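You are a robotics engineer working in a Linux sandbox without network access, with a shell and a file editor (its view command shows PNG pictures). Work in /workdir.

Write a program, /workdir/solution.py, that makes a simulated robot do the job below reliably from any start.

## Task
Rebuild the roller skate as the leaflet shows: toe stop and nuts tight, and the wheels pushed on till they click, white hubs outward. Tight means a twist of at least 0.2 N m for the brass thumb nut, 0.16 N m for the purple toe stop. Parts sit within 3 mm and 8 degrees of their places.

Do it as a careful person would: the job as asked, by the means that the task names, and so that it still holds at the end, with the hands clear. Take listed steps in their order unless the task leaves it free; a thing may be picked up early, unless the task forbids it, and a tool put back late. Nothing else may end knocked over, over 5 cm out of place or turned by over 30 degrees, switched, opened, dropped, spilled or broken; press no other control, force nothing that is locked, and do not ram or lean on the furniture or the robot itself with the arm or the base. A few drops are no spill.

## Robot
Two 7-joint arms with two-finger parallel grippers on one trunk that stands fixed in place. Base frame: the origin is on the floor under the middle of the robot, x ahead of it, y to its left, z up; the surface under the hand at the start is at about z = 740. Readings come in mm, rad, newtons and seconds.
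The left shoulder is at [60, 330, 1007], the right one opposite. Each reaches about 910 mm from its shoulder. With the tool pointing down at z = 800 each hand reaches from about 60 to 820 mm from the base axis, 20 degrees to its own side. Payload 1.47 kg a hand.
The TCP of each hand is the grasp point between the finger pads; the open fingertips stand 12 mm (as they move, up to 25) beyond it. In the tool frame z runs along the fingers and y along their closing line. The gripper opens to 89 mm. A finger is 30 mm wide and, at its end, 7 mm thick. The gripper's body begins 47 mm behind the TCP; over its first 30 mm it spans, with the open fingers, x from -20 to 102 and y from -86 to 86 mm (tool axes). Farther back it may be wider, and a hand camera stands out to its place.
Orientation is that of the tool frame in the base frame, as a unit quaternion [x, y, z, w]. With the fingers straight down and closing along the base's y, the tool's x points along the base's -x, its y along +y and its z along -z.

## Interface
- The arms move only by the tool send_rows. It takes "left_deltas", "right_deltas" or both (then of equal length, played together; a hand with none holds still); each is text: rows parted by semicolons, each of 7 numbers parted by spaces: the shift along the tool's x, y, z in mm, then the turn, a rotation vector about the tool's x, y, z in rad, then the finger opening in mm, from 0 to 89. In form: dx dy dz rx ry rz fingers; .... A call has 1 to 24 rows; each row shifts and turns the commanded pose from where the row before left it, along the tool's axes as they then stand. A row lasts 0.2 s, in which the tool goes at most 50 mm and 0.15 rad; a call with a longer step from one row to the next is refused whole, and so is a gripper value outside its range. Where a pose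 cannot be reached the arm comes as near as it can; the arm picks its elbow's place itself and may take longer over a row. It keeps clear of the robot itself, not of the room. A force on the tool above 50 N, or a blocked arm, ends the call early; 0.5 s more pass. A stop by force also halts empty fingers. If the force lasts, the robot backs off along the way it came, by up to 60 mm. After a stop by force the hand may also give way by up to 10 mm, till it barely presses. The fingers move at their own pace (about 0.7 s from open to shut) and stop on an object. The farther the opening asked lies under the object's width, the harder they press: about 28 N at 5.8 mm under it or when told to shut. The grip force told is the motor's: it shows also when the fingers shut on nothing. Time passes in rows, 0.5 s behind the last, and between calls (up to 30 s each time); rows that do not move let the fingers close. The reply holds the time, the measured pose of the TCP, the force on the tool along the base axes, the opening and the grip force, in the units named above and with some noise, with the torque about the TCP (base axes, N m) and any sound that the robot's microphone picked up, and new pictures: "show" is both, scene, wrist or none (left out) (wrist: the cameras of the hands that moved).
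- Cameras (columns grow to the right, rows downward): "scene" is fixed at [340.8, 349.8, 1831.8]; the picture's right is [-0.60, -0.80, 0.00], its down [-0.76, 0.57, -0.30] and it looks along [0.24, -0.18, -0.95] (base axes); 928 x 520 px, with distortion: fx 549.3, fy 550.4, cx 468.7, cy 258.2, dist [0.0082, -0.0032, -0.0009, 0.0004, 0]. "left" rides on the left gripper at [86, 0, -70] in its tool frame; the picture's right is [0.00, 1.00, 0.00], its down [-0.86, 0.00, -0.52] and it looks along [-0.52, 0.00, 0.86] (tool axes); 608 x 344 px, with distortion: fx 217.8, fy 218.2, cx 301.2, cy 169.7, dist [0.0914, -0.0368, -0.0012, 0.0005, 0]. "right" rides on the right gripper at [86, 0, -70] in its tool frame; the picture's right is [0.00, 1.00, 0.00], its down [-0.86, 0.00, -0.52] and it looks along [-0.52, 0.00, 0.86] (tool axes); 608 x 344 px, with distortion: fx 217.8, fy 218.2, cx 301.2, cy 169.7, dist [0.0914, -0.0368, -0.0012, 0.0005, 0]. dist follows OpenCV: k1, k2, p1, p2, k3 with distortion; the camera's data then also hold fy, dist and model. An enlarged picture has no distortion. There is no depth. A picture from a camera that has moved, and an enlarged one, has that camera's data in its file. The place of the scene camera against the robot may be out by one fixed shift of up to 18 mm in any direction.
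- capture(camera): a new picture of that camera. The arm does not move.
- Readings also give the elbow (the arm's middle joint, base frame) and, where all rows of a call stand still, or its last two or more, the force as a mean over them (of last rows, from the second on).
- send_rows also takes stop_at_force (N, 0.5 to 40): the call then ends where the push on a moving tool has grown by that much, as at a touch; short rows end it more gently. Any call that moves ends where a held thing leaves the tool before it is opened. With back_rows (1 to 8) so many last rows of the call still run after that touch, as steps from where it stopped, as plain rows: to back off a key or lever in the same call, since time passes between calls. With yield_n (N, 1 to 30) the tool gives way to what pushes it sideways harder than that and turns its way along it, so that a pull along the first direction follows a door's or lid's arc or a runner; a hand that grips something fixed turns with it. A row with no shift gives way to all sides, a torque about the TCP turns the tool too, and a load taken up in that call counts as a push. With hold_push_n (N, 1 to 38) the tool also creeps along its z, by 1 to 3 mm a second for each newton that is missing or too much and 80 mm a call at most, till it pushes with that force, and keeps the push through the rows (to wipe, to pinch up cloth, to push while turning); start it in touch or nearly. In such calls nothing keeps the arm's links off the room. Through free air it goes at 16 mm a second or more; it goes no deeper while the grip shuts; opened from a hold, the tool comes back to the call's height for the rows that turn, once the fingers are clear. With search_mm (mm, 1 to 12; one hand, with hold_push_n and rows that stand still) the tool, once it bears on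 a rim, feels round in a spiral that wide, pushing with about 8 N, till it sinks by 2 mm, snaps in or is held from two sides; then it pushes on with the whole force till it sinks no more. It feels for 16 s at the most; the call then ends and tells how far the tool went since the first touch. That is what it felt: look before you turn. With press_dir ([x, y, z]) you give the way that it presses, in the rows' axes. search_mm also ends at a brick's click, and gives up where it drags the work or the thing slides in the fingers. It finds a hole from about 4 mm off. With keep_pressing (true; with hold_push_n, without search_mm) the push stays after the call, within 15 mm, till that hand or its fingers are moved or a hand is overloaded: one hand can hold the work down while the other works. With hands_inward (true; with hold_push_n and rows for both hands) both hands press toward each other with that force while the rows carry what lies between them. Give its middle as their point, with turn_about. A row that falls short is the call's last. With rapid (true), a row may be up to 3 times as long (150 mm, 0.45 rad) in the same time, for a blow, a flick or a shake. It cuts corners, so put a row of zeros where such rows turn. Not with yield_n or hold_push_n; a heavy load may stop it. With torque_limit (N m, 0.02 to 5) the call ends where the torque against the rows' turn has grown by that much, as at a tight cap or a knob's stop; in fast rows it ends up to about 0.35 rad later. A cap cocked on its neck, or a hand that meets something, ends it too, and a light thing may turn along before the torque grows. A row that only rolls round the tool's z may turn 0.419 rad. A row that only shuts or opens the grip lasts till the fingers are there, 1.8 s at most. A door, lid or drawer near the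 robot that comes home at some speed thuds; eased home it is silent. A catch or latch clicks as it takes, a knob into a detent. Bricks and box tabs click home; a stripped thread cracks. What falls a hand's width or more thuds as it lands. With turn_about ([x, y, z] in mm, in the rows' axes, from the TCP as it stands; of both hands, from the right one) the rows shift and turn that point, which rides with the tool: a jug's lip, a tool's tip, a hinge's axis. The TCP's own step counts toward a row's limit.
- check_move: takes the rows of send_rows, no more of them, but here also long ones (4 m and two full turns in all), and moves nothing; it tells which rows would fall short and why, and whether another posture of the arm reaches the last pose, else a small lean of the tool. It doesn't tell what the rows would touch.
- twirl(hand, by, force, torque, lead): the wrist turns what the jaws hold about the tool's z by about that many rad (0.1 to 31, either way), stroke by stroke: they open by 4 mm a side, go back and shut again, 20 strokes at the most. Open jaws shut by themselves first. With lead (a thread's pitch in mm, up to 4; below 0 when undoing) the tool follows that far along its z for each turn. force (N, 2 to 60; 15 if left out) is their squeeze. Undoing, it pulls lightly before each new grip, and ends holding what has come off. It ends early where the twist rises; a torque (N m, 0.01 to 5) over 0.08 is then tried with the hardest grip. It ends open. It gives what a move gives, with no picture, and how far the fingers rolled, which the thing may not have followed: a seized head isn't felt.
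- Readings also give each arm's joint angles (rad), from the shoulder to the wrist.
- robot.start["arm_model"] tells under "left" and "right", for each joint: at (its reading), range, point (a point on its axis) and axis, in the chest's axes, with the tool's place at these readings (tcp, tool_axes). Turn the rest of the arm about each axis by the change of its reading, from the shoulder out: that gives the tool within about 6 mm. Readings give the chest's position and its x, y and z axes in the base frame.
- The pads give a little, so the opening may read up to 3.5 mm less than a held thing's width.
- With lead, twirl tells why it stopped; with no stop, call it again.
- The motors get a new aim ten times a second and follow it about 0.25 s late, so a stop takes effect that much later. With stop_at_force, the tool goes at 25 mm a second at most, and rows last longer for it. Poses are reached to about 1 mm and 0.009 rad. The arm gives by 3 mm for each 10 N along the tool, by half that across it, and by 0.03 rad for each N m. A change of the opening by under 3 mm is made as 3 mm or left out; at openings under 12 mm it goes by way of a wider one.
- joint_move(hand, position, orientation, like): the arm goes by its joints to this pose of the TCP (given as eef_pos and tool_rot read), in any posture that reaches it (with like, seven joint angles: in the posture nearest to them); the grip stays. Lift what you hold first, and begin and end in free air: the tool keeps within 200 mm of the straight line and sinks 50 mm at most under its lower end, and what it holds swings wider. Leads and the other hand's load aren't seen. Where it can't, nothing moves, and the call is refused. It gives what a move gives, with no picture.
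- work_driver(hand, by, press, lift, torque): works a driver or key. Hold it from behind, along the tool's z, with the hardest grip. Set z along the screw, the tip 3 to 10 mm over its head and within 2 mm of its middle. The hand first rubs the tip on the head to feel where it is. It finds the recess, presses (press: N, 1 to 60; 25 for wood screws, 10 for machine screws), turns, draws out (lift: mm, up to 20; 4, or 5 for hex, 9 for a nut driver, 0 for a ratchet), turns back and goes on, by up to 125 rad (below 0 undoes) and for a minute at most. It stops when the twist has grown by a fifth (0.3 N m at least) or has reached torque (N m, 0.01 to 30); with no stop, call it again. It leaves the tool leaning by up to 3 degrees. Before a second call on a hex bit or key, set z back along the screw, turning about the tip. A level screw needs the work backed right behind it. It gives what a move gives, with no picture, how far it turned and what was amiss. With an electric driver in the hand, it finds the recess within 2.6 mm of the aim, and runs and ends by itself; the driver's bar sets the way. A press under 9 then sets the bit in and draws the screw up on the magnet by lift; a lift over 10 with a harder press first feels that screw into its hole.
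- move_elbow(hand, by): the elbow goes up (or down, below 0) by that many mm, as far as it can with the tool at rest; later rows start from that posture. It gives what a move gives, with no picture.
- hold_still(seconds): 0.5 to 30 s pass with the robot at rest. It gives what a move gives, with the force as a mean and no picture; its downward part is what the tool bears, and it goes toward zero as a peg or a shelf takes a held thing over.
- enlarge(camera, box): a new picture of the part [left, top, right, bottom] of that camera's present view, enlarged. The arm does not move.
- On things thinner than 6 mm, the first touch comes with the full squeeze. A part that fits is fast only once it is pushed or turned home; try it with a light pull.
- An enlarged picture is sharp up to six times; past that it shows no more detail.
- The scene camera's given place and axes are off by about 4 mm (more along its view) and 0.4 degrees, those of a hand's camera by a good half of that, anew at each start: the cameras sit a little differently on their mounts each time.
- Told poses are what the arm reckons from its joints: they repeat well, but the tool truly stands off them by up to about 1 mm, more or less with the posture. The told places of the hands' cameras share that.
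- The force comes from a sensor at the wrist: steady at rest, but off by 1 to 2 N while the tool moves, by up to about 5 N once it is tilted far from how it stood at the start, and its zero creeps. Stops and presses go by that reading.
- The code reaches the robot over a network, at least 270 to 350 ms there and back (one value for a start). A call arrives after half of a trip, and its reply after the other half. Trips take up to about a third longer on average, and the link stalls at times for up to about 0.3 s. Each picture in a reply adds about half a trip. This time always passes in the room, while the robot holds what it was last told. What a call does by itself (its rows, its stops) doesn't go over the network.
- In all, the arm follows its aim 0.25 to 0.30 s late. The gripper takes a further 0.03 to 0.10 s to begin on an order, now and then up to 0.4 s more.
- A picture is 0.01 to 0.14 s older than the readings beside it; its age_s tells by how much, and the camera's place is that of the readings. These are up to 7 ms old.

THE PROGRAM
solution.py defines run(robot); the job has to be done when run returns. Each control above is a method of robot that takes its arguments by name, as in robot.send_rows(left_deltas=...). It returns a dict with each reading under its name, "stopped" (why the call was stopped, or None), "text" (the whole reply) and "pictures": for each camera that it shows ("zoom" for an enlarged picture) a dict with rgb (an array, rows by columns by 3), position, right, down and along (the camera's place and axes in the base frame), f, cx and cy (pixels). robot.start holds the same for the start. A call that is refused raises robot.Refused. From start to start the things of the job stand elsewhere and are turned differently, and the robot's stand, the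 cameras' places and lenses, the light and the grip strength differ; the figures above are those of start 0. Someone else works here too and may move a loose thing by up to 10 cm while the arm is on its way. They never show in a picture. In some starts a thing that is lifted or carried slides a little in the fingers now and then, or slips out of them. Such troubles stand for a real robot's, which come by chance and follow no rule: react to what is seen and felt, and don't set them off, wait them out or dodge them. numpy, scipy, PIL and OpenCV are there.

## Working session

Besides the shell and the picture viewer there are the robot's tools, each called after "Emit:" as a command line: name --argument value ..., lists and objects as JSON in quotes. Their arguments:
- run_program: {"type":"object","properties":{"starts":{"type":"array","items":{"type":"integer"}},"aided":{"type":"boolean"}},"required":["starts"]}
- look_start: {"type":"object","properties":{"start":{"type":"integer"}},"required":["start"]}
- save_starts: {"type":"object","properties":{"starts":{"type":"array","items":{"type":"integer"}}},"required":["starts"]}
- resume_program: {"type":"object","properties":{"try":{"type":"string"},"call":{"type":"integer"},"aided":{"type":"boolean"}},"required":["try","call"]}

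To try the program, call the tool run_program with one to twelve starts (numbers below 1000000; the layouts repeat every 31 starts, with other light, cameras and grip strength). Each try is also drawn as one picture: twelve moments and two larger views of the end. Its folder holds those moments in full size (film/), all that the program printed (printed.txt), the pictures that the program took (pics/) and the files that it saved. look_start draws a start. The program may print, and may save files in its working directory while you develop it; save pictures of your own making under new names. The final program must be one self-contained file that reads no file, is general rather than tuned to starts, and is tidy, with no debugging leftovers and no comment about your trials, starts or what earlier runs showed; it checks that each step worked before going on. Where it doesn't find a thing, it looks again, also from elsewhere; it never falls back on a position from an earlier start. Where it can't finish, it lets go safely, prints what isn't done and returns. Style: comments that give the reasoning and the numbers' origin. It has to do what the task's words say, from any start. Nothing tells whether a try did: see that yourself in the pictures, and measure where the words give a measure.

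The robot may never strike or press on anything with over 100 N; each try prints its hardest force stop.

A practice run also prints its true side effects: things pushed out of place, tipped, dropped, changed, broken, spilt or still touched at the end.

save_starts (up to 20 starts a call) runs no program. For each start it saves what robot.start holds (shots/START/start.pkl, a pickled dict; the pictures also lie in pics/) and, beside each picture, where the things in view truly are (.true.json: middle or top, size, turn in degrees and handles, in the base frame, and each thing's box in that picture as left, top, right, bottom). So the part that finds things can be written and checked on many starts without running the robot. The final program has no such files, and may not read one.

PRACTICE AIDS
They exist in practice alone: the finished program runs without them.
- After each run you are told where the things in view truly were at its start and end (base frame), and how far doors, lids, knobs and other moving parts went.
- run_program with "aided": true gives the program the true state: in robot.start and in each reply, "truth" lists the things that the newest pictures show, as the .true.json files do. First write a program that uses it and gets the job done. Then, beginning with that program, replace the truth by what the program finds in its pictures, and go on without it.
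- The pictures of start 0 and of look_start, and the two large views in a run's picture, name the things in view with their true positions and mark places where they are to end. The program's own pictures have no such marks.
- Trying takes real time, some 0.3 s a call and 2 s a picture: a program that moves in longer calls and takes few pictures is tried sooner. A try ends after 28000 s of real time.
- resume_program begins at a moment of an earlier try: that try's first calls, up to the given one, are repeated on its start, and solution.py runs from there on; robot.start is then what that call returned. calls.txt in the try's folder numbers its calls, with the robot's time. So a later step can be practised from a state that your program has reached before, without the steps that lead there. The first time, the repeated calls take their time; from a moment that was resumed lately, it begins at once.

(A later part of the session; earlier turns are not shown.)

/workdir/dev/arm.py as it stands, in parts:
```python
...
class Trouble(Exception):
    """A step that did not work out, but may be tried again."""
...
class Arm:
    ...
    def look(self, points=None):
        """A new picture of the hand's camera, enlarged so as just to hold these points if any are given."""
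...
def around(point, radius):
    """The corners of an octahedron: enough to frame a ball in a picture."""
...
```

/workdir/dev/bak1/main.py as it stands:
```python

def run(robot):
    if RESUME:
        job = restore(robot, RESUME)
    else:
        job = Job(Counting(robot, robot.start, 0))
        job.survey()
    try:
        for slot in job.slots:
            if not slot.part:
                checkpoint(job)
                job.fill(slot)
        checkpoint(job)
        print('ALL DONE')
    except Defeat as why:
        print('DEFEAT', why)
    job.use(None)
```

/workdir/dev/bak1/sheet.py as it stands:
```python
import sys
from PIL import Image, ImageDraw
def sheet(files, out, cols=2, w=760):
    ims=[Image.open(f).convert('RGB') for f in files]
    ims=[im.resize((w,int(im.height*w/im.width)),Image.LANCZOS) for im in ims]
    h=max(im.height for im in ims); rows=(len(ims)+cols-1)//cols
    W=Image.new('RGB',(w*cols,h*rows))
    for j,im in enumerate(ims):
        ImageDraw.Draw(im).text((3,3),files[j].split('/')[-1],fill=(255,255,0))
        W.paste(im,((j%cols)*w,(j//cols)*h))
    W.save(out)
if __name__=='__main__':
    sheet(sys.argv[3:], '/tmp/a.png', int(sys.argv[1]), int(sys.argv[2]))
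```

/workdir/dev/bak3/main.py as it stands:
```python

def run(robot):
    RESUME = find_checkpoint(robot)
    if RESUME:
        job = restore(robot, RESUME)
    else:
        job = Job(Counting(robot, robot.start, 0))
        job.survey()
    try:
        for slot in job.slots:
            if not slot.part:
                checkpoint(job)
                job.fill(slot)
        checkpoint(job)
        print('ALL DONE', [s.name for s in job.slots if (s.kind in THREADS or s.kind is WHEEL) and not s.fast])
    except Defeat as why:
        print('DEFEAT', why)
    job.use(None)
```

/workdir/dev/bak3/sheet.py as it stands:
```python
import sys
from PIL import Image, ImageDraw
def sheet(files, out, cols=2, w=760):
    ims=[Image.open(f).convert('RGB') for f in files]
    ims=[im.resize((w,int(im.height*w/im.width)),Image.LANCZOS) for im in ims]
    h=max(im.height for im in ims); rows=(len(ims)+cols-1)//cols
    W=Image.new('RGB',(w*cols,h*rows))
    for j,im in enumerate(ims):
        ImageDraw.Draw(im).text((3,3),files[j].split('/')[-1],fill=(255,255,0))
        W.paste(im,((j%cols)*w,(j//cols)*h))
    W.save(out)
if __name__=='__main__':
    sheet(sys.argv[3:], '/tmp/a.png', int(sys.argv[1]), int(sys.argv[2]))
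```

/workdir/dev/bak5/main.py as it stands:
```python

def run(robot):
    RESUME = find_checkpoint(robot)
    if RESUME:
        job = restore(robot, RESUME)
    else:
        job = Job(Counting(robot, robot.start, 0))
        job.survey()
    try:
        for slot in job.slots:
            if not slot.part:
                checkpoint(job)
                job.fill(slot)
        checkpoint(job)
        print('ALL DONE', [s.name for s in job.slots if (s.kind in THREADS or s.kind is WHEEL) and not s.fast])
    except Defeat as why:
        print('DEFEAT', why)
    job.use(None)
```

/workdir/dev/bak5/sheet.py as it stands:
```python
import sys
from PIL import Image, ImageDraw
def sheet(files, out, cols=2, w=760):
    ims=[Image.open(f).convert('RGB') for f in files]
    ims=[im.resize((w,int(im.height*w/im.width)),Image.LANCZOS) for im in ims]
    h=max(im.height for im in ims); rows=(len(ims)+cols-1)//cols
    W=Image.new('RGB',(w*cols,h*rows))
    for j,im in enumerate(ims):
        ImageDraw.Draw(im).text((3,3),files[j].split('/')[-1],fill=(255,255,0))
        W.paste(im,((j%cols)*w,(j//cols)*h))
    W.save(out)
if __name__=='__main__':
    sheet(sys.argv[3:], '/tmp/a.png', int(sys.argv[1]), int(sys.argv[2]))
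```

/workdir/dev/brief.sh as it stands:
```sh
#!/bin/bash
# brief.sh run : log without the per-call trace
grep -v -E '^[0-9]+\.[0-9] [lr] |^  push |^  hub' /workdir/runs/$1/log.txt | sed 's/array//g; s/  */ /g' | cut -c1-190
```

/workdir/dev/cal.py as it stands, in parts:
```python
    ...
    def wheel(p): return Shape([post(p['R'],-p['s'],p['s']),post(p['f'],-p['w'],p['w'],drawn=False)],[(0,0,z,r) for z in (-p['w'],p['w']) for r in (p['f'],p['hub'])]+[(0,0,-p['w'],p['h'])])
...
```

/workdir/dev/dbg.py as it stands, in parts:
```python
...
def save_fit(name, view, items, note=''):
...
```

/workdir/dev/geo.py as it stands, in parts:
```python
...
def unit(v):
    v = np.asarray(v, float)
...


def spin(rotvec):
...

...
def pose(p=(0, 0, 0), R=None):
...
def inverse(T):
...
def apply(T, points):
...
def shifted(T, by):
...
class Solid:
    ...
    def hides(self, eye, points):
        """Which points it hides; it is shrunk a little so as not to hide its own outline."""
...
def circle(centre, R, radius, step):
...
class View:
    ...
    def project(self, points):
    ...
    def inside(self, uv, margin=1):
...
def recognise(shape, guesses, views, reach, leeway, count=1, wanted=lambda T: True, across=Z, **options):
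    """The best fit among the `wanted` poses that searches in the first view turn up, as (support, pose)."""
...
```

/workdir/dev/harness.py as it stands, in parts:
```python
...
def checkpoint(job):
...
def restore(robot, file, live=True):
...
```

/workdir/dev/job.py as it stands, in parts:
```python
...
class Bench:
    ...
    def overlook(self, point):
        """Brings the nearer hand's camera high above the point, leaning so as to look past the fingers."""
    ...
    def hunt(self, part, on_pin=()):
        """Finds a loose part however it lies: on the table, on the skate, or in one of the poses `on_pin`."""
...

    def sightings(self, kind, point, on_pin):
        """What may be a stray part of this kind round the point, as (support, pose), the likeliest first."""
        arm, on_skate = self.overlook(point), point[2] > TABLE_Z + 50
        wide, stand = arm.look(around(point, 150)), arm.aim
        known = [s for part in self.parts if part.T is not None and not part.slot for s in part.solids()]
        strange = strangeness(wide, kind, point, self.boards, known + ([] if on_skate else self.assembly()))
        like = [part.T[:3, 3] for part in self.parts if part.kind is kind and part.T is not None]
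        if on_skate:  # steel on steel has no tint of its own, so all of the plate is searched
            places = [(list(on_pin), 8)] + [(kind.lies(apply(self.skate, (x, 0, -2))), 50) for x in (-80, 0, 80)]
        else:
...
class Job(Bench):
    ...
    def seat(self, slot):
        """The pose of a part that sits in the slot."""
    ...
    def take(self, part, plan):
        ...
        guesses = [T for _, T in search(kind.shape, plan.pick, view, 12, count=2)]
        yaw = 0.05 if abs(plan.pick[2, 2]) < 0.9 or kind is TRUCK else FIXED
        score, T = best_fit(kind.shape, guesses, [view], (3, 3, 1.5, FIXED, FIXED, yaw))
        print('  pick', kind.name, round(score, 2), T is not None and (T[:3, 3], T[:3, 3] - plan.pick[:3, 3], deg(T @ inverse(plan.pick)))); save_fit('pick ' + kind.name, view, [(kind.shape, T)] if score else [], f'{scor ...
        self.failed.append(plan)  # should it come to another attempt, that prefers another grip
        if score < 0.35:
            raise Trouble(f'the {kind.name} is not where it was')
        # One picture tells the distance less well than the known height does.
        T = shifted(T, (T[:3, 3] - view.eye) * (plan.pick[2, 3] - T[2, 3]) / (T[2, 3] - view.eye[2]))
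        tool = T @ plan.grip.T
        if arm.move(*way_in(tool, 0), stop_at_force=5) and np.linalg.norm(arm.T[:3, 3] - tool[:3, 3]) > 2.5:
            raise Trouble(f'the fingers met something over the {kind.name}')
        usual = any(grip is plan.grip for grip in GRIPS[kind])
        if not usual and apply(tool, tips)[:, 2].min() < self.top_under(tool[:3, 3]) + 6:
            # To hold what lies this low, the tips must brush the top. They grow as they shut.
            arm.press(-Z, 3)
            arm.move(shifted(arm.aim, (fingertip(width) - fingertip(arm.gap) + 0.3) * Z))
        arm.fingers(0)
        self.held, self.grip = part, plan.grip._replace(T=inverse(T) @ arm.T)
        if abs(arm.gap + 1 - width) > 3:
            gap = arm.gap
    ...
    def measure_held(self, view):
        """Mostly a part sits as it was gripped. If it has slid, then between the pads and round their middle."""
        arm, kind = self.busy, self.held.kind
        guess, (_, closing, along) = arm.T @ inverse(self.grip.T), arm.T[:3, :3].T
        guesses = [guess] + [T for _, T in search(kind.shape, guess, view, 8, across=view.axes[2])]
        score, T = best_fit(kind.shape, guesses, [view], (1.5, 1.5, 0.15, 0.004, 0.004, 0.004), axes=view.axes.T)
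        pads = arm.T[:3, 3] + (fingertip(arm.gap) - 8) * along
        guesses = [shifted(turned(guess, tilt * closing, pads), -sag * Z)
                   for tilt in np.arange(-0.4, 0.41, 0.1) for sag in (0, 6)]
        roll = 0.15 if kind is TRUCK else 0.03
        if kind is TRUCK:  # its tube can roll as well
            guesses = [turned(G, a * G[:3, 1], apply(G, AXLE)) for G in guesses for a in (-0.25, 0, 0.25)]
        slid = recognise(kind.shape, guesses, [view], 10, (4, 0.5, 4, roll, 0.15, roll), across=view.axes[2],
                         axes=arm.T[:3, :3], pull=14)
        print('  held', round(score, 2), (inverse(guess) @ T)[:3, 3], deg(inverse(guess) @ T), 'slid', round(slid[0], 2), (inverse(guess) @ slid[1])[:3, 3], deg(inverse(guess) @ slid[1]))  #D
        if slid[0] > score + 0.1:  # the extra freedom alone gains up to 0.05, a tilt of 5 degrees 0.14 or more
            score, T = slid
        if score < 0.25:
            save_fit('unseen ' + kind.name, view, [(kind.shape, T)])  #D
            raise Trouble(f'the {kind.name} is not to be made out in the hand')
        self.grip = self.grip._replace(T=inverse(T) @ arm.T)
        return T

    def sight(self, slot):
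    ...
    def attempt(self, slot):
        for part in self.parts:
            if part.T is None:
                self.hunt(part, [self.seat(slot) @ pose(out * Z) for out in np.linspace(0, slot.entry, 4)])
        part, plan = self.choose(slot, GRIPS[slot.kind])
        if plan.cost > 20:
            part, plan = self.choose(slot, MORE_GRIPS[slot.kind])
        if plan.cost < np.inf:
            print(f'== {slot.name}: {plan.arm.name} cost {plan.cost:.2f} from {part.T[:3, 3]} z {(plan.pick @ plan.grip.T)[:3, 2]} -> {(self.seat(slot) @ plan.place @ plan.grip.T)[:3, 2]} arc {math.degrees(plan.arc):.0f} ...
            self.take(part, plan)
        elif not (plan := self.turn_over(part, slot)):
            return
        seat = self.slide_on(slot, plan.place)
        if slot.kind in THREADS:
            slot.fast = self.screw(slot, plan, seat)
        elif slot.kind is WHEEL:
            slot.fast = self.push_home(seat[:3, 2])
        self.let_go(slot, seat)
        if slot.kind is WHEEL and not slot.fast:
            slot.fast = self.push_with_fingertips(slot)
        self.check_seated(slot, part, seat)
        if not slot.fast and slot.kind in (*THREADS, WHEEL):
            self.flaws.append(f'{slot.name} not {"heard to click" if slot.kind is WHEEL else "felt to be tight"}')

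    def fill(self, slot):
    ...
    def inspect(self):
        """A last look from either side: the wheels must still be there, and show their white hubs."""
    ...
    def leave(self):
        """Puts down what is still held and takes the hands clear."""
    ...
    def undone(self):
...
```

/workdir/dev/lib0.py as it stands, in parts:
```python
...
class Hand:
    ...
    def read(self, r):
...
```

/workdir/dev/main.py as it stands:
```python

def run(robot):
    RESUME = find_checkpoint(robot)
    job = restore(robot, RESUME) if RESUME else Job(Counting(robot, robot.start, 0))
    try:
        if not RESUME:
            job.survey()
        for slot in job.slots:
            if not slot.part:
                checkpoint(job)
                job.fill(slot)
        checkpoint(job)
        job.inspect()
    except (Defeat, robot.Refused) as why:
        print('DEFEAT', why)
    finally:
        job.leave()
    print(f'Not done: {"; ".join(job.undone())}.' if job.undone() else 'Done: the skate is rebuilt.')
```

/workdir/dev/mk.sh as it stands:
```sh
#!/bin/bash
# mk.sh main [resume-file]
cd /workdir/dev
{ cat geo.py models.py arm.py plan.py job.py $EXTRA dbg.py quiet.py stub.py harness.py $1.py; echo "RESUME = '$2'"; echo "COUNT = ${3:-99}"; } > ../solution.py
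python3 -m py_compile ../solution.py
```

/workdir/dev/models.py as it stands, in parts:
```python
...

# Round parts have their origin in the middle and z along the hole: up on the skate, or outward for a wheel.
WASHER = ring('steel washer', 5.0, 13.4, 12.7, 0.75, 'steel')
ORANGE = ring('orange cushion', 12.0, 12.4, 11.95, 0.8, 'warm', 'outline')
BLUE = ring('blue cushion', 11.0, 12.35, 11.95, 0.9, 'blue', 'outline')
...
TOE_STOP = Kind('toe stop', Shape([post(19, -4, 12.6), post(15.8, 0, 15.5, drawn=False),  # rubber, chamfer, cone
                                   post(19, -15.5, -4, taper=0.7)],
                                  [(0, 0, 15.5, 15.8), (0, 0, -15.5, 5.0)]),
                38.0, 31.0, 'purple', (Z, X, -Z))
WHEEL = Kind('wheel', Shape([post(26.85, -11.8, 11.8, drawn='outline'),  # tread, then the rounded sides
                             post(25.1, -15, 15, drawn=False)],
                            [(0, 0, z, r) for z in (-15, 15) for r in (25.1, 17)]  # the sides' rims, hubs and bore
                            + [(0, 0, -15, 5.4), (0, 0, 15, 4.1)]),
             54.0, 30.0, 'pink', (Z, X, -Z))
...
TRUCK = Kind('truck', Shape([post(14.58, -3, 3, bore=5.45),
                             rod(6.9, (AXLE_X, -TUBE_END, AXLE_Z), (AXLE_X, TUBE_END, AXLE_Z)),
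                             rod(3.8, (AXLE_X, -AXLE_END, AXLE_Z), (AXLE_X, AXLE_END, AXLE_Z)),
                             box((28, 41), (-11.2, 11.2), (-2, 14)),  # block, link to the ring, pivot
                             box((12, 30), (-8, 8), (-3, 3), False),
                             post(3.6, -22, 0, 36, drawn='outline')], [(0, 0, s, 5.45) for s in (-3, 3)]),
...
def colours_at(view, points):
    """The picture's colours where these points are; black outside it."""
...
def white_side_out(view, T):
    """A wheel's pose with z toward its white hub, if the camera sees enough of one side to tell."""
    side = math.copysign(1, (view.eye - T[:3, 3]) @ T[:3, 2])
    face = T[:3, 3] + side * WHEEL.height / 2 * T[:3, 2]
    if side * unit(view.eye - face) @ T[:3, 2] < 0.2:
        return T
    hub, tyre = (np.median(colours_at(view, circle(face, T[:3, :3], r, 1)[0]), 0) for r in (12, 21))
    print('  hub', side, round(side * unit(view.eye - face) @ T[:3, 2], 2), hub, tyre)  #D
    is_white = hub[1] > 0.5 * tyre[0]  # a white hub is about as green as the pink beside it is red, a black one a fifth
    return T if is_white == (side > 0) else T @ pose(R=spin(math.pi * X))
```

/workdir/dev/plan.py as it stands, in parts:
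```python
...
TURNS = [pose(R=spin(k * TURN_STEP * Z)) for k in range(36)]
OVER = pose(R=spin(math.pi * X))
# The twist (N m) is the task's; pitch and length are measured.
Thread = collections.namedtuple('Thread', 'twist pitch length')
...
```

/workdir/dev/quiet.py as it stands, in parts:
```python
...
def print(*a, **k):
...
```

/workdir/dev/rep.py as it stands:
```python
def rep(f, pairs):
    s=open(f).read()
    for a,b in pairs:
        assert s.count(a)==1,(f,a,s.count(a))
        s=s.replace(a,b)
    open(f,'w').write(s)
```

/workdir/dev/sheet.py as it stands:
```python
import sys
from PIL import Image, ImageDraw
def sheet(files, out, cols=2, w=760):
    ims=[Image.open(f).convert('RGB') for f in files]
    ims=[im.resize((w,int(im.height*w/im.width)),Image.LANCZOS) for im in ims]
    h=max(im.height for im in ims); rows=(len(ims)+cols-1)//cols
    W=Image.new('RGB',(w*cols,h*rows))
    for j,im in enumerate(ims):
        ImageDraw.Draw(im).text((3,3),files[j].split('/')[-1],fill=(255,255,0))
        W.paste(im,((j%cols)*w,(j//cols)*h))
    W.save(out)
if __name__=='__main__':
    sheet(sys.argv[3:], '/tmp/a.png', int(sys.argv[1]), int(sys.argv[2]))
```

```bash
cd /workdir/dev; cat > /tmp/p.py <<'EOF'
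from rep import rep
rep('models.py', [('''    """A wheel's pose with z toward its white hub, if the camera sees enough of one side to tell."""
    side = math.copysign(1, (view.eye - T[:3, 3]) @ T[:3, 2])
    face = T[:3, 3] + side * WHEEL.height / 2 * T[:3, 2]
    if side * unit(view.eye - face) @ T[:3, 2] < 0.2:
        return T
    hub, tyre = (np.median(colours_at(view, circle(face, T[:3, :3], r, 1)[0]), 0) for r in (12, 21))
    print('  hub', side, round(side * unit(view.eye - face) @ T[:3, 2], 2), hub, tyre)  #D
    is_white = hub[1] > 0.5 * tyre[0]  # a white hub is about as green as the pink beside it is red, a black one a fifth
    return T if is_white == (side > 0) else T @ pose(R=spin(math.pi * X))
''', '''    """A wheel's pose with z toward its white hub: T itself, unless the picture clearly shows otherwise."""
    side = math.copysign(1, (view.eye - T[:3, 3]) @ T[:3, 2])
    face = T[:3, 3] + side * WHEEL.height / 2 * T[:3, 2]
    rings = np.array([circle(face, T[:3, :3], r, r / 12)[0] for r in (12, 21)])  # 75 points each on hub and tyre
    hidden = np.any([finger.hides(view.eye, ring) for finger in view.screens for ring in rings], 0)
    seen = view.inside(view.project(rings)).all(0) & ~hidden
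    if side * unit(view.eye - face) @ T[:3, 2] < 0.2 or seen.sum() < 20:
        return T
    hub, tyre = np.median(colours_at(view, rings[:, seen]), 1)
    print('  hub', side, round(side * unit(view.eye - face) @ T[:3, 2], 2), hub, tyre)  #D
    # A white hub is about as green as the pink beside it is red; a black one a fifth, or with a sheen nearly half.
    return T @ OVER if (hub[1] < 0.5 * tyre[0] if side > 0 else hub[1] > 0.62 * tyre[0]) else T
''')])
rep('plan.py', [("OVER = pose(R=spin(math.pi * X))\n", "")])
rep('models.py', [("# Round parts have their origin in the middle and z along the hole: up on the skate, or outward for a wheel.\n",
 "# Round parts have their origin in the middle and z along the hole: up on the skate, or outward for a wheel.\nOVER = pose(R=spin(math.pi * X))\n")])
rep('job.py', [
('''        T = shifted(T, (T[:3, 3] - view.eye) * (plan.pick[2, 3] - T[2, 3]) / (T[2, 3] - view.eye[2]))
''', '''        T = shifted(T, (T[:3, 3] - view.eye) * (plan.pick[2, 3] - T[2, 3]) / (T[2, 3] - view.eye[2]))
        if kind is WHEEL and white_side_out(view, T) is not T:
            part.T = part.last = T @ OVER
            raise Trouble('the wheel has its white hub on the other side')
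'''),
('''        self.grip = self.grip._replace(T=inverse(T) @ arm.T)
        return T
''', '''        right_way = white_side_out(view, T) if kind is WHEEL else T
        self.grip = self.grip._replace(T=inverse(right_way) @ arm.T)
        if right_way is not T:
            raise Trouble('the wheel is held the wrong way round')
        return T
'''),
('''    def sightings(self, kind, point, on_pin):
''', '''    def in_place(self, part):
        """Whether a loose part is still to be seen where it was."""
        view = self.overlook(part.T[:3, 3]).look(around(apply(part.T, part.kind.middle), part.kind.radius + 15))
        score, T = recognise(part.kind.shape, [part.T], [view], 5, (3, 3, 2, 0.03, 0.03, 0.03))
        print('  stock', part.kind.name, round(score, 2), part.T[:3, 3], T[:3, 3] - part.T[:3, 3]); save_fit('stock ' + part.kind.name, view, [(part.kind.shape, T)], f'{score:.2f}')  #D
        return score > 0.3

    def round_up(self, on_pin):
        """Finds the missing parts. A heavy one may have knocked others off their places, so all are then checked."""
        missing = [part for part in self.parts if part.T is None]
        suspect = [part for part in self.parts if part.T is not None and not part.slot
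                   and any(lost.kind in (TRUCK, WHEEL, TOE_STOP) for lost in missing) and not self.in_place(part)]
        for part in suspect:
            part.T = None
        for part in missing:
            self.hunt(part, on_pin)
        for part in suspect:
            with contextlib.suppress(Defeat):  # it may only be hidden under what fell
                self.hunt(part)
            part.T = part.last

    def sightings(self, kind, point, on_pin):
'''),
('''        for part in self.parts:
            if part.T is None:
                self.hunt(part, [self.seat(slot) @ pose(out * Z) for out in np.linspace(0, slot.entry, 4)])
''', '''        self.round_up([self.seat(slot) @ pose(out * Z) for out in np.linspace(0, slot.entry, 4)])
'''),
])
EOF
python3 /tmp/p.py 2>&1 || PYTHONPATH=. python3 /tmp/p.py; ./mk.sh main ""; grep CHECKPOINT ../runs/055_start99/log.txt | tail -2;  grep CHECKPOINT ../runs/055_start93/log.txt | tail -3; grep -n "front truck: the truck slipped" -B3 ../runs/055_start99/log.txt | cut -c1-120
```

```text
Traceback (most recent call last):
  File "/tmp/p.py", line 1, in <module>
    from rep import rep
ModuleNotFoundError: No module named 'rep'
CHECKPOINT 175
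CHECKPOINT 196
CHECKPOINT 726
CHECKPOINT 752
CHECKPOINT 820
248-460.8 r move<take<attempt p[ 622.5 -293.8  798.9] F[ 0.  -0.2 -0.1] M[0.02 0.03 0.01] g35.2 q0.3 0.7 -0.1 1.6 -0.3 1
249-462.3 r fingers<take<attempt p[ 622.5 -293.7  799. ] F[ 0.2 -0.1 -0.1] M[0.   0.03 0.  ] g13.6 q0.3 0.7 -0.1 1.6 -0.
250-465.3 r move<carry<slide_on p[ 625.  -261.8 1025.3] F[-0.1  0.3 -0.4] M[-0.05  0.    0.02] g0.0 q0.3 0.5 -0.1 1.3 -0
251:front truck: the truck slipped out of the fingers; trying again
--
268-497.5 r move<take<attempt p[ 607.8 -269.6  780. ] F[-0.1  0.1  1.1] M[0.01 0.09 0.  ] g33.6 q0.4 0.6 -0.1 1.8 -0.5 0
269-499.1 r fingers<take<attempt p[ 608.1 -269.4  780.2] F[0.4 0.2 0.2] M[-0.01  0.03  0.03] g14.0 q0.4 0.6 -0.1 1.8 -0.
270-502.5 r move<carry<slide_on p[ 613.7 -199.4 1012.4] F[-0.3  0.1  0. ] M[-0.01 -0.02  0.01] g0.0 q0.4 0.3 -0.0 1.6 -0
271:front truck: the truck slipped out of the fingers; trying again
```

```bash
cd /workdir/dev; awk '$2>500 && $2<504' ../runs/055_start99/calls.txt | cut -c1-100; cat > e22.py <<'EOF'

def run(robot):
    job = restore(robot, '/workdir/runs/055_start99/ck196.pkl', live=False)
    for a in job.arms:
        a.read(robot.start); a.aim = a.T; a.opening = a.gap
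    job.busy = job.arms[1]
    for p in job.parts:
        if p.kind is TRUCK and not p.slot: p.T, p.last = None, pose((621.66, -245.26, 1000))
    try:
        for slot in job.slots:
            if not slot.part:
                checkpoint(job)
                job.fill(slot)
        checkpoint(job)
        job.inspect()
    except (Defeat, robot.Refused) as why:
        print('DEFEAT', why)
    finally:
        job.leave()
    print(f'Not done: {"; ".join(job.undone())}.' if job.undone() else 'Done: the skate is rebuilt.')
EOF
./mk.sh e22 ""
```

```text
220 502.5 s send_rows
```

Emit:
resume_program --try "055_start99" --call 220

```text
start 99: the program ran to its end; ended at 1717 s after 593 calls; force stops 0; side effects: none; picture: runs/056_start99/film.png
truly, at the start (base frame, mm): steel washer middle [729.0, 320.0, 760.0], turned -91.0 degrees; orange cushion middle [730.0, 375.0, 756.0], turned -91.0 degrees; blue cushion middle [731.0, 430.0, 755.0], turned -91.0 degrees; steel washer middle [732.0, 485.0, 760.0], turned -91.0 degrees; skate truck middle [628.0, 499.0, 773.0], turned -1.0 degrees; steel washer middle [697.0, -146.0, 760.0], turned -83.0 degrees; orange cushion middle [704.0, -200.0, 756.0], turned -83.0 degrees; blue cushion middle [710.0, -255.0, 755.0], turned -83.0 degrees; steel washer middle [716.0, -309.0, 760.0], turned -83.0 degrees; skate truck middle [615.0, -335.0, 773.0], turned 7.0 degrees; pink wheel middle [624.0, 318.0, 780.0], turned -68.0 degrees; pink wheel middle [625.0, 386.0, 780.0], turned -68.0 degrees; brass thumb nut middle [733.0, 543.0, 755.0], turned -91.0 degrees; pink wheel middle [592.0, -155.0, 780.0], turned -106.0 degrees; pink wheel middle [600.0, -222.0, 780.0], turned -106.0 degrees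; brass thumb nut middle [723.0, -367.0, 755.0], turned -83.0 degrees
truly, at the end (base frame, mm): steel washer middle [759.0, 110.0, 912.0], turned -162.0 degrees; orange cushion middle [760.0, 110.0, 921.0], turned -58.0 degrees; blue cushion middle [760.0, 110.0, 938.0], turned -36.0 degrees; steel washer middle [759.0, 110.0, 946.0], turned -83.0 degrees; skate truck middle [773.0, 110.0, 926.0], turned 2.0 degrees; steel washer middle [676.0, 109.0, 946.0], turned -29.0 degrees; orange cushion middle [676.0, 109.0, 921.0], turned -1.0 degrees; blue cushion middle [676.0, 110.0, 938.0], turned -21.0 degrees; steel washer middle [676.0, 110.0, 912.0], turned 8.0 degrees; skate truck middle [663.0, 109.0, 926.0], turned 180.0 degrees; pink wheel middle [785.0, 59.0, 942.0], turned -178.0 degrees; pink wheel middle [782.0, 162.0, 942.0], turned -178.0 degrees; brass thumb nut middle [760.0, 110.0, 954.0], turned -15.0 degrees; pink wheel middle [652.0, 161.0, 942.0], turned 0.0 degrees; pink wheel middle [652.0, 58.0, 942.0], turned 0.0 degrees; brass thumb nut middle [676.0, 110.0, 954.0], turned -53.0 degrees
Done: the skate is rebuilt.
```

```bash
cd /workdir/dev; ./brief.sh 056_start99 | grep -v -E '^ +(step|stroke|held|host|pressed|felt|top)' | head -120; grep '^  hub' ../runs/056_start99/log.txt; python3 sheet.py 2 500 $(ls ../runs/056_start99/f*inspect*.jpg | sed -n '1p;3p'); cp /tmp/a.png /tmp/a99.png
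```

```text
CHECKPOINT 196
 stock blue cushion 0.73 [732.84 429.39 756.13] [-0.69 -0.55 1.11]
 stock steel washer 0.69 [733.57 484.38 761.13] [-0.58 -0.5 1.15]
 stock brass thumb nut 0.76 [734.33 542.38 756.13] [-0.64 -0.48 0.78]
 stock wheel 0.58 [626.36 317.78 780.63] [-0.94 -0.47 0.46]
 stock wheel 0.62 [627.26 385.78 780.63] [-0.93 -0.47 0.66]
 stock steel washer 0.68 [ 696.54 -145.42 761.38] [-0.02 -0.44 1.04]
 stock blue cushion 0.77 [ 709.43 -254.66 756.38] [-0.32 -0.26 0.85]
 stock brass thumb nut 0.73 [ 722.67 -366.88 756.38] [-0.17 -0.12 0.93]
 stock wheel 0.12 [ 591.91 -154.74 780.88] [-11.55 4.92 0. ]
 stock wheel 0.11 [ 599.88 -222.27 780.88] [-4.32 -6.67 0.23]
 wide truck [ 621.66 -245.26 755. ] [[598.0, -215.0, 772.0]]
 stray 0.58 [ 602.98 -220.6 762.35] [0.3 0.41 0.86]
 two looks 0.6 [ 602.99 -220.38 762.19] [0.3 0.42 0.86] leaning 0.61 [ 602.92 -220.42 762.31] [0.3 0.42 0.86]
 air -0.2
 room -0.9 True
 wide wheel [ 591.91 -154.74 755. ] [[590.0, -162.0, 765.0], [601.0, -98.0, 755.0], [574.0, -198.0, 765.0], [622.0, -183.0, 765.0], [627.0, -71.0, 755.0], [589.0, -61.0, 755.0]]
 stray 0.71 [ 593.85 -180.17 773.47] [-0.18 -0.13 0.98]
 two looks 0.35 [ 594.19 -183.46 769.11] [0. 0. 1.] leaning 0.58 [ 593.49 -180.23 769.95] [-0.15 0.18 0.97]
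 air -0.4
 room -0.9 True
 wide wheel [ 599.88 -222.27 755. ] [[600.0, -97.0, 755.0], [627.0, -71.0, 755.0], [587.0, -60.0, 755.0]]
 stray 0.77 [605. -80.2 758.77] [ 0. -0.01 1. ]
 two looks 0.63 [604.91 -78.39 753.95] [-0. 0. 1.] leaning 0.63 [604.91 -78.39 753.94] [-0.01 0. 1. ]
 air -1.1
 room 0.0 True
== front truck: right cost 5.07 from [ 602.99 -220.39 762.35] z [-0.09 0.15 -0.99] -> [ 0.33 0.26 -0.91] arc 0
 pick truck 0.59 (([ 603.49, -221.33, 762.89]), ([ 0.5 , -0.94, 0.53]), ([ 0. , -0. , 0.49]))
 seated 0.58 [-1.06 -0.26 -0.88] [-0.9 0.41 -0.54]
CHECKPOINT 259
== rear blue cushion: left cost 2.03 from [732.84 429.39 756.13] z [ 0.41 -0.5 -0.77] -> [ 0.63 0.11 -0.77] arc 0
 pick blue cushion 0.6 (([731.52, 428.14, 757.78]), ([-1.32, -1.25, 1.66]), ([-0., -0., 0.]))
 seated 0.58 [-0.36 -0.53 -0.31] [-0.38 0.11 0. ]
CHECKPOINT 276
== front blue cushion: right cost 1.86 from [ 709.43 -254.66 756.38] z [ 0.38 -0.52 -0.77] -> [ 0.63 0.11 -0.77] arc 0
 pick blue cushion 0.62 (([ 713.95, -253.9 , 757.67]), ([4.52, 0.76, 1.29]), ([ 0., 0., -0.]))
 seated 0.56 [0.21 0.17 0.41] [-1.88 0.91 0. ]
CHECKPOINT 293
== upper rear steel washer: left cost 1.69 from [733.57 484.38 761.13] z [ 0.43 -0.26 -0.87] -> [ 0.49 -0.09 -0.87] arc 0
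 pick steel washer 0.64 (([732.9 , 482.95, 761.87]), ([-0.67, -1.43, 0.74]), ([ 0., 0., -0.]))
 seated 0.71 [-0.23 -0.65 -0.21] [-0.47 1.07 0. ]
CHECKPOINT 309
== upper front steel washer: right cost 1.71 from [ 696.54 -145.42 761.38] z [ 0.47 -0.44 -0.77] -> [ 0.63 0.11 -0.77] arc 0
 pick steel washer 0.73 (([ 702.49, -144.21, 761.8 ]), ([5.95, 1.21, 0.42]), ([ 0., 0., -0.]))
 seated 0.74 [-0.27 -0.06 -0.84] [ 0.1 -0.51 -0. ]
CHECKPOINT 327
== rear brass thumb nut: left cost 5.79 from [734.33 542.38 756.13] z [ 0.55 -0.33 -0.77] -> [ 0.49 0.41 -0.77] arc 110
 pick brass thumb nut 0.6 (([733.79, 541.25, 756.52]), ([-0.54, -1.13, 0.4 ]), ([-0., -0., 0.]))
 tightened 0.267 drift 0.076 8
 tightened 0.319 drift 0.034 5
 seated 0.56 [-0.06 -1.52 -0.65] [ 0.29 -1.51 -0. ]
CHECKPOINT 497
== front brass thumb nut: right cost 6.54 from [ 722.67 -366.88 756.38] z [ 0.35 0.54 -0.77] -> [ 0.11 0.63 -0.77] arc 90
 pick brass thumb nut 0.62 (([ 725.26, -366.31, 757.2 ]), ([2.59, 0.57, 0.82]), ([ 0., 0., -0.]))
 tightened 0.292 drift -0.015 8
 seated 0.54 [-0.29 -0.02 0.97] [-0.52 0.18 0. ]
CHECKPOINT 667
== rear left wheel: left cost 3.44 from [627.26 385.78 780.63] z [ 0.17 -0.23 -0.96] -> [ 0.49 -0.22 -0.84] arc 0
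 pick wheel 0.59 (([625.45, 385.38, 778.01]), ([-1.81, -0.39, -2.62]), ([-0. , 0. , 0.24]))
 seated 0.57 [-0.62 -0.36 0.47] [ 0.34 0.16 -0. ]
CHECKPOINT 695
== rear right wheel: left cost 3.96 from [626.36 317.78 780.63] z [ 0.17 -0. -0.98] -> [ 0.64 0.01 -0.77] arc 0
 pick wheel 0.68 (([624.2 , 316.9 , 778.82]), ([-2.17, -0.88, -1.81]), ([ 0. , -0. , -0.01]))
 seated 0.74 [-1.4 -0.58 -0.2 ] [ 0.76 -0.4 0. ]
CHECKPOINT 720
== front right wheel: right cost 4.94 from [ 593.48 -180.2 770.34] z [ 0.45 -0.44 -0.78] -> [ 0.73 0.64 -0.26] arc 0
 pick wheel 0.47 (([ 599.75, -178.64, 769.72]), ([ 6.27, 1.56, -0.62]), ([0., 0., 0.]))
 seated 0.53 [-0.45 -0.27 -0.78] [ 0.63 -1.03 -0. ]
CHECKPOINT 746
== front left wheel: left cost 5.72 from [604.9 -78.79 755.04] z [ 0.49 -0.41 -0.77] -> [ 0.32 -0.77 -0.56] arc 0
 pick wheel 0.75 (([606.23, -80.14, 756.71]), ([ 1.34, -1.35, 1.67]), ([-0., -0., 0.]))
 seated 0.7 [-1.21 0.01 0.68] [-0.71 1.06 0. ]
CHECKPOINT 780
 inspect rear left wheel 0.7 [-0.76 -0.59 1.32]
 inspect front left wheel 0.62 [-0.86 0.53 0.44]
 inspect rear right wheel 0.72 [-1.48 0.18 0.42]
 inspect front right wheel 0.67 [ 0.02 -0.5 1.15]
Done: the skate is rebuilt.
  hub 1.0 0.95 [190. 183. 159.] [191.  66.  94.]
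  hub 1.0 0.94 [180. 174. 148.] [171.  51.  77.]
  hub -1.0 0.31 [38. 28. 15.] [112.  38.  40.]
  hub -1.0 0.49 [33. 33. 27.] [181.  54.  83.]
  hub -1.0 0.45 [27. 25. 18.] [122.  39.  56.]
  hub -1.0 0.72 [26. 25. 21.] [126.  38.  55.]
  hub 1.0 0.26 [194. 188. 157.] [191.  78.  93.]
  hub 1.0 1.0 [198. 187. 160.] [184.  53.  79.]
  hub 1.0 1.0 [143. 135. 110.] [109.  39.  47.]
  hub 1.0 0.54 [141. 132. 102.] [137.  44.  55.]
  hub 1.0 0.53 [159. 151. 125.] [146.  41.  60.]
  hub 1.0 0.54 [179. 175. 147.] [168.  53.  78.]
  hub 1.0 0.54 [170. 167. 144.] [158.  48.  74.]
```

View /tmp/a99.png

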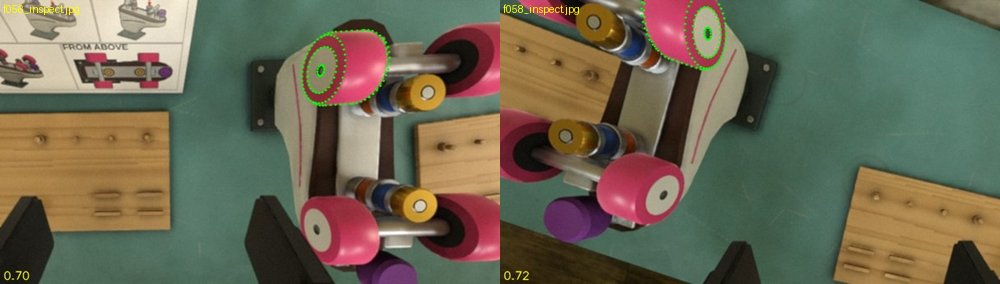

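```bash
cd /workdir/dev; awk '/== front truck/{f=1} f' ../runs/056_start99/log.txt | head -14 | cut -c1-170; cat > e23.py <<'EOF'

_wso = white_side_out
_count = [0]
def white_side_out(view, T):
    import inspect
    if inspect.stack(0)[1].function == 'take' and not _count[0]:
        _count[0] = 1
        return T
    return _wso(view, T)
EOF
cat main.py >> e23.py; ./mk.sh e23 ""
```

```text
== front truck: right cost 5.07 from [ 602.99 -220.39  762.35] z [-0.09  0.15 -0.99] -> [ 0.33  0.26 -0.91] arc 0
584.5 r swing<take<attempt p[ 641.  -250.8 1046.3] F[ 0.   0.1 -0.1] M[-0.03 -0.01  0.01] g88.8 q-0.0 0.5 0.1 1.2 0.1 1.6 -2.0
586.8 r move<take<attempt p[ 640.9 -250.7  846.9] F[-0.1  0.   0.1] M[-0.01 -0.03  0.02] g34.0 q0.0 0.6 0.1 1.6 0.1 1.1 -2.1
  pick truck 0.59 (array([ 603.49, -221.33,  762.89]), array([ 0.5 , -0.94,  0.53]), array([ 0.  , -0.  ,  0.49]))
591.4 r move<take<attempt p[ 639.5 -248.1  782.4] F[ 0.  -0.2  0.4] M[ 0.01 -0.01  0.02] g34.0 q0.0 0.7 0.1 1.6 0.1 0.9 -2.1
592.8 r press<take<attempt p[ 640.1 -248.2  777.6] F[-2.   0.   5.4] M[-0.03  0.15  0.04] g34.4 q0.0 0.7 0.1 1.6 0.1 0.9 -2.1
594.1 r move<ease<press p[ 639.2 -248.9  777.2] F[0.3 0.1 1.7] M[0.01 0.03 0.03] g34.0 q0.0 0.7 0.1 1.6 0.1 0.9 -2.1
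595.2 r move<take<attempt p[ 639.1 -248.9  777.2] F[0.4 0.1 0.7] M[0.01 0.04 0.04] g34.0 q0.0 0.7 0.1 1.6 0.1 0.9 -2.1
596.7 r fingers<take<attempt p[ 639.9 -249.2  778.8] F[ 1.1 -1.7  2. ] M[0.02 0.03 0.02] g13.6 q0.0 0.7 0.1 1.6 0.1 0.9 -2.1
602.5 r move<carry<slide_on p[ 640.9  -18.2 1017.1] F[ 0.   0.2 -1.4] M[-0.02  0.02  0.  ] g13.6 q0.5 0.5 -0.1 1.3 0.1 1.1 0.4
606.5 r move<carry<slide_on p[642.4 154.1 999.5] F[ 0.   0.  -1.2] M[ 0.04 -0.01  0.02] g13.6 q0.9 0.7 -0.3 1.1 0.3 0.9 2.1
  held 0.35 [-1.73  2.59 -2.21] [-0.02  0.01 -0.01] slid 0.53 [ 2.64 -1.96 -4.59] [ -5.02 -12.65   2.75]
  host 0.58 [-0.95  0.54 -0.6 ] pin 0.44 [-0.08 -0.07 -0.  ]
610.0 r move<slide_on<attempt p[647.7 142.2 985.4] F[ 0.   0.5 -1.2] M[-0.04  0.01 -0.02] g13.6 q1.1 0.7 -0.5 1.3 0.1 0.6 2.2
```

Emit:
resume_program --try "055_start93" --call 752

```text
start 93: the program ran to its end; ended at 1630 s after 56 calls; force stops 0; side effects: none; picture: runs/057_start93/film.png
truly, at the start (base frame, mm): steel washer middle [690.0, 341.0, 760.0], turned -88.0 degrees; orange cushion middle [688.0, 396.0, 756.0], turned -88.0 degrees; blue cushion middle [686.0, 451.0, 755.0], turned -88.0 degrees; steel washer middle [684.0, 506.0, 760.0], turned -88.0 degrees; skate truck middle [580.0, 515.0, 773.0], turned 2.0 degrees; steel washer middle [753.0, -40.0, 760.0], turned -90.0 degrees; orange cushion middle [753.0, -95.0, 756.0], turned -90.0 degrees; blue cushion middle [753.0, -150.0, 755.0], turned -90.0 degrees; steel washer middle [754.0, -205.0, 760.0], turned -90.0 degrees; skate truck middle [650.0, -219.0, 773.0], turned 0.0 degrees; pink wheel middle [585.0, 334.0, 780.0], turned -65.0 degrees; pink wheel middle [583.0, 402.0, 780.0], turned -65.0 degrees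; brass thumb nut middle [682.0, 564.0, 755.0], turned -88.0 degrees; pink wheel middle [648.0, -38.0, 780.0], turned -112.0 degrees; pink wheel middle [648.0, -106.0, 780.0], turned -112.0 degrees; brass thumb nut middle [754.0, -263.0, 755.0], turned -90.0 degrees
truly, at the end (base frame, mm): steel washer middle [761.0, 110.0, 912.0], turned -161.0 degrees; orange cushion middle [761.0, 110.0, 921.0], turned -57.0 degrees; blue cushion middle [761.0, 110.0, 938.0], turned -22.0 degrees; steel washer middle [760.0, 110.0, 946.0], turned -21.0 degrees; skate truck middle [663.0, 109.0, 926.0], turned 180.0 degrees; steel washer middle [676.0, 109.0, 912.0], turned -50.0 degrees; orange cushion middle [676.0, 109.0, 921.0], turned -101.0 degrees; blue cushion middle [675.0, 110.0, 938.0], turned -131.0 degrees; steel washer middle [676.0, 110.0, 946.0], turned -37.0 degrees; skate truck middle [773.0, 110.0, 926.0], turned 1.0 degrees; pink wheel middle [653.0, 161.0, 942.0], turned 180.0 degrees; pink wheel middle [783.0, 162.0, 942.0], turned -179.0 degrees; brass thumb nut middle [760.0, 110.0, 954.0], turned 16.0 degrees; pink wheel middle [785.0, 59.0, 942.0], turned 1.0 degrees; pink wheel middle [652.0, 58.0, 942.0], turned 0.0 degrees; brass thumb nut middle [676.0, 110.0, 954.0], turned 28.0 degrees
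NOTE resuming (np.float64(0.7898955607562519), '/workdir/runs/055_start93/ck752.pkl')
front left wheel: the wheel is held the wrong way round; trying again
Done: the skate is rebuilt.
```

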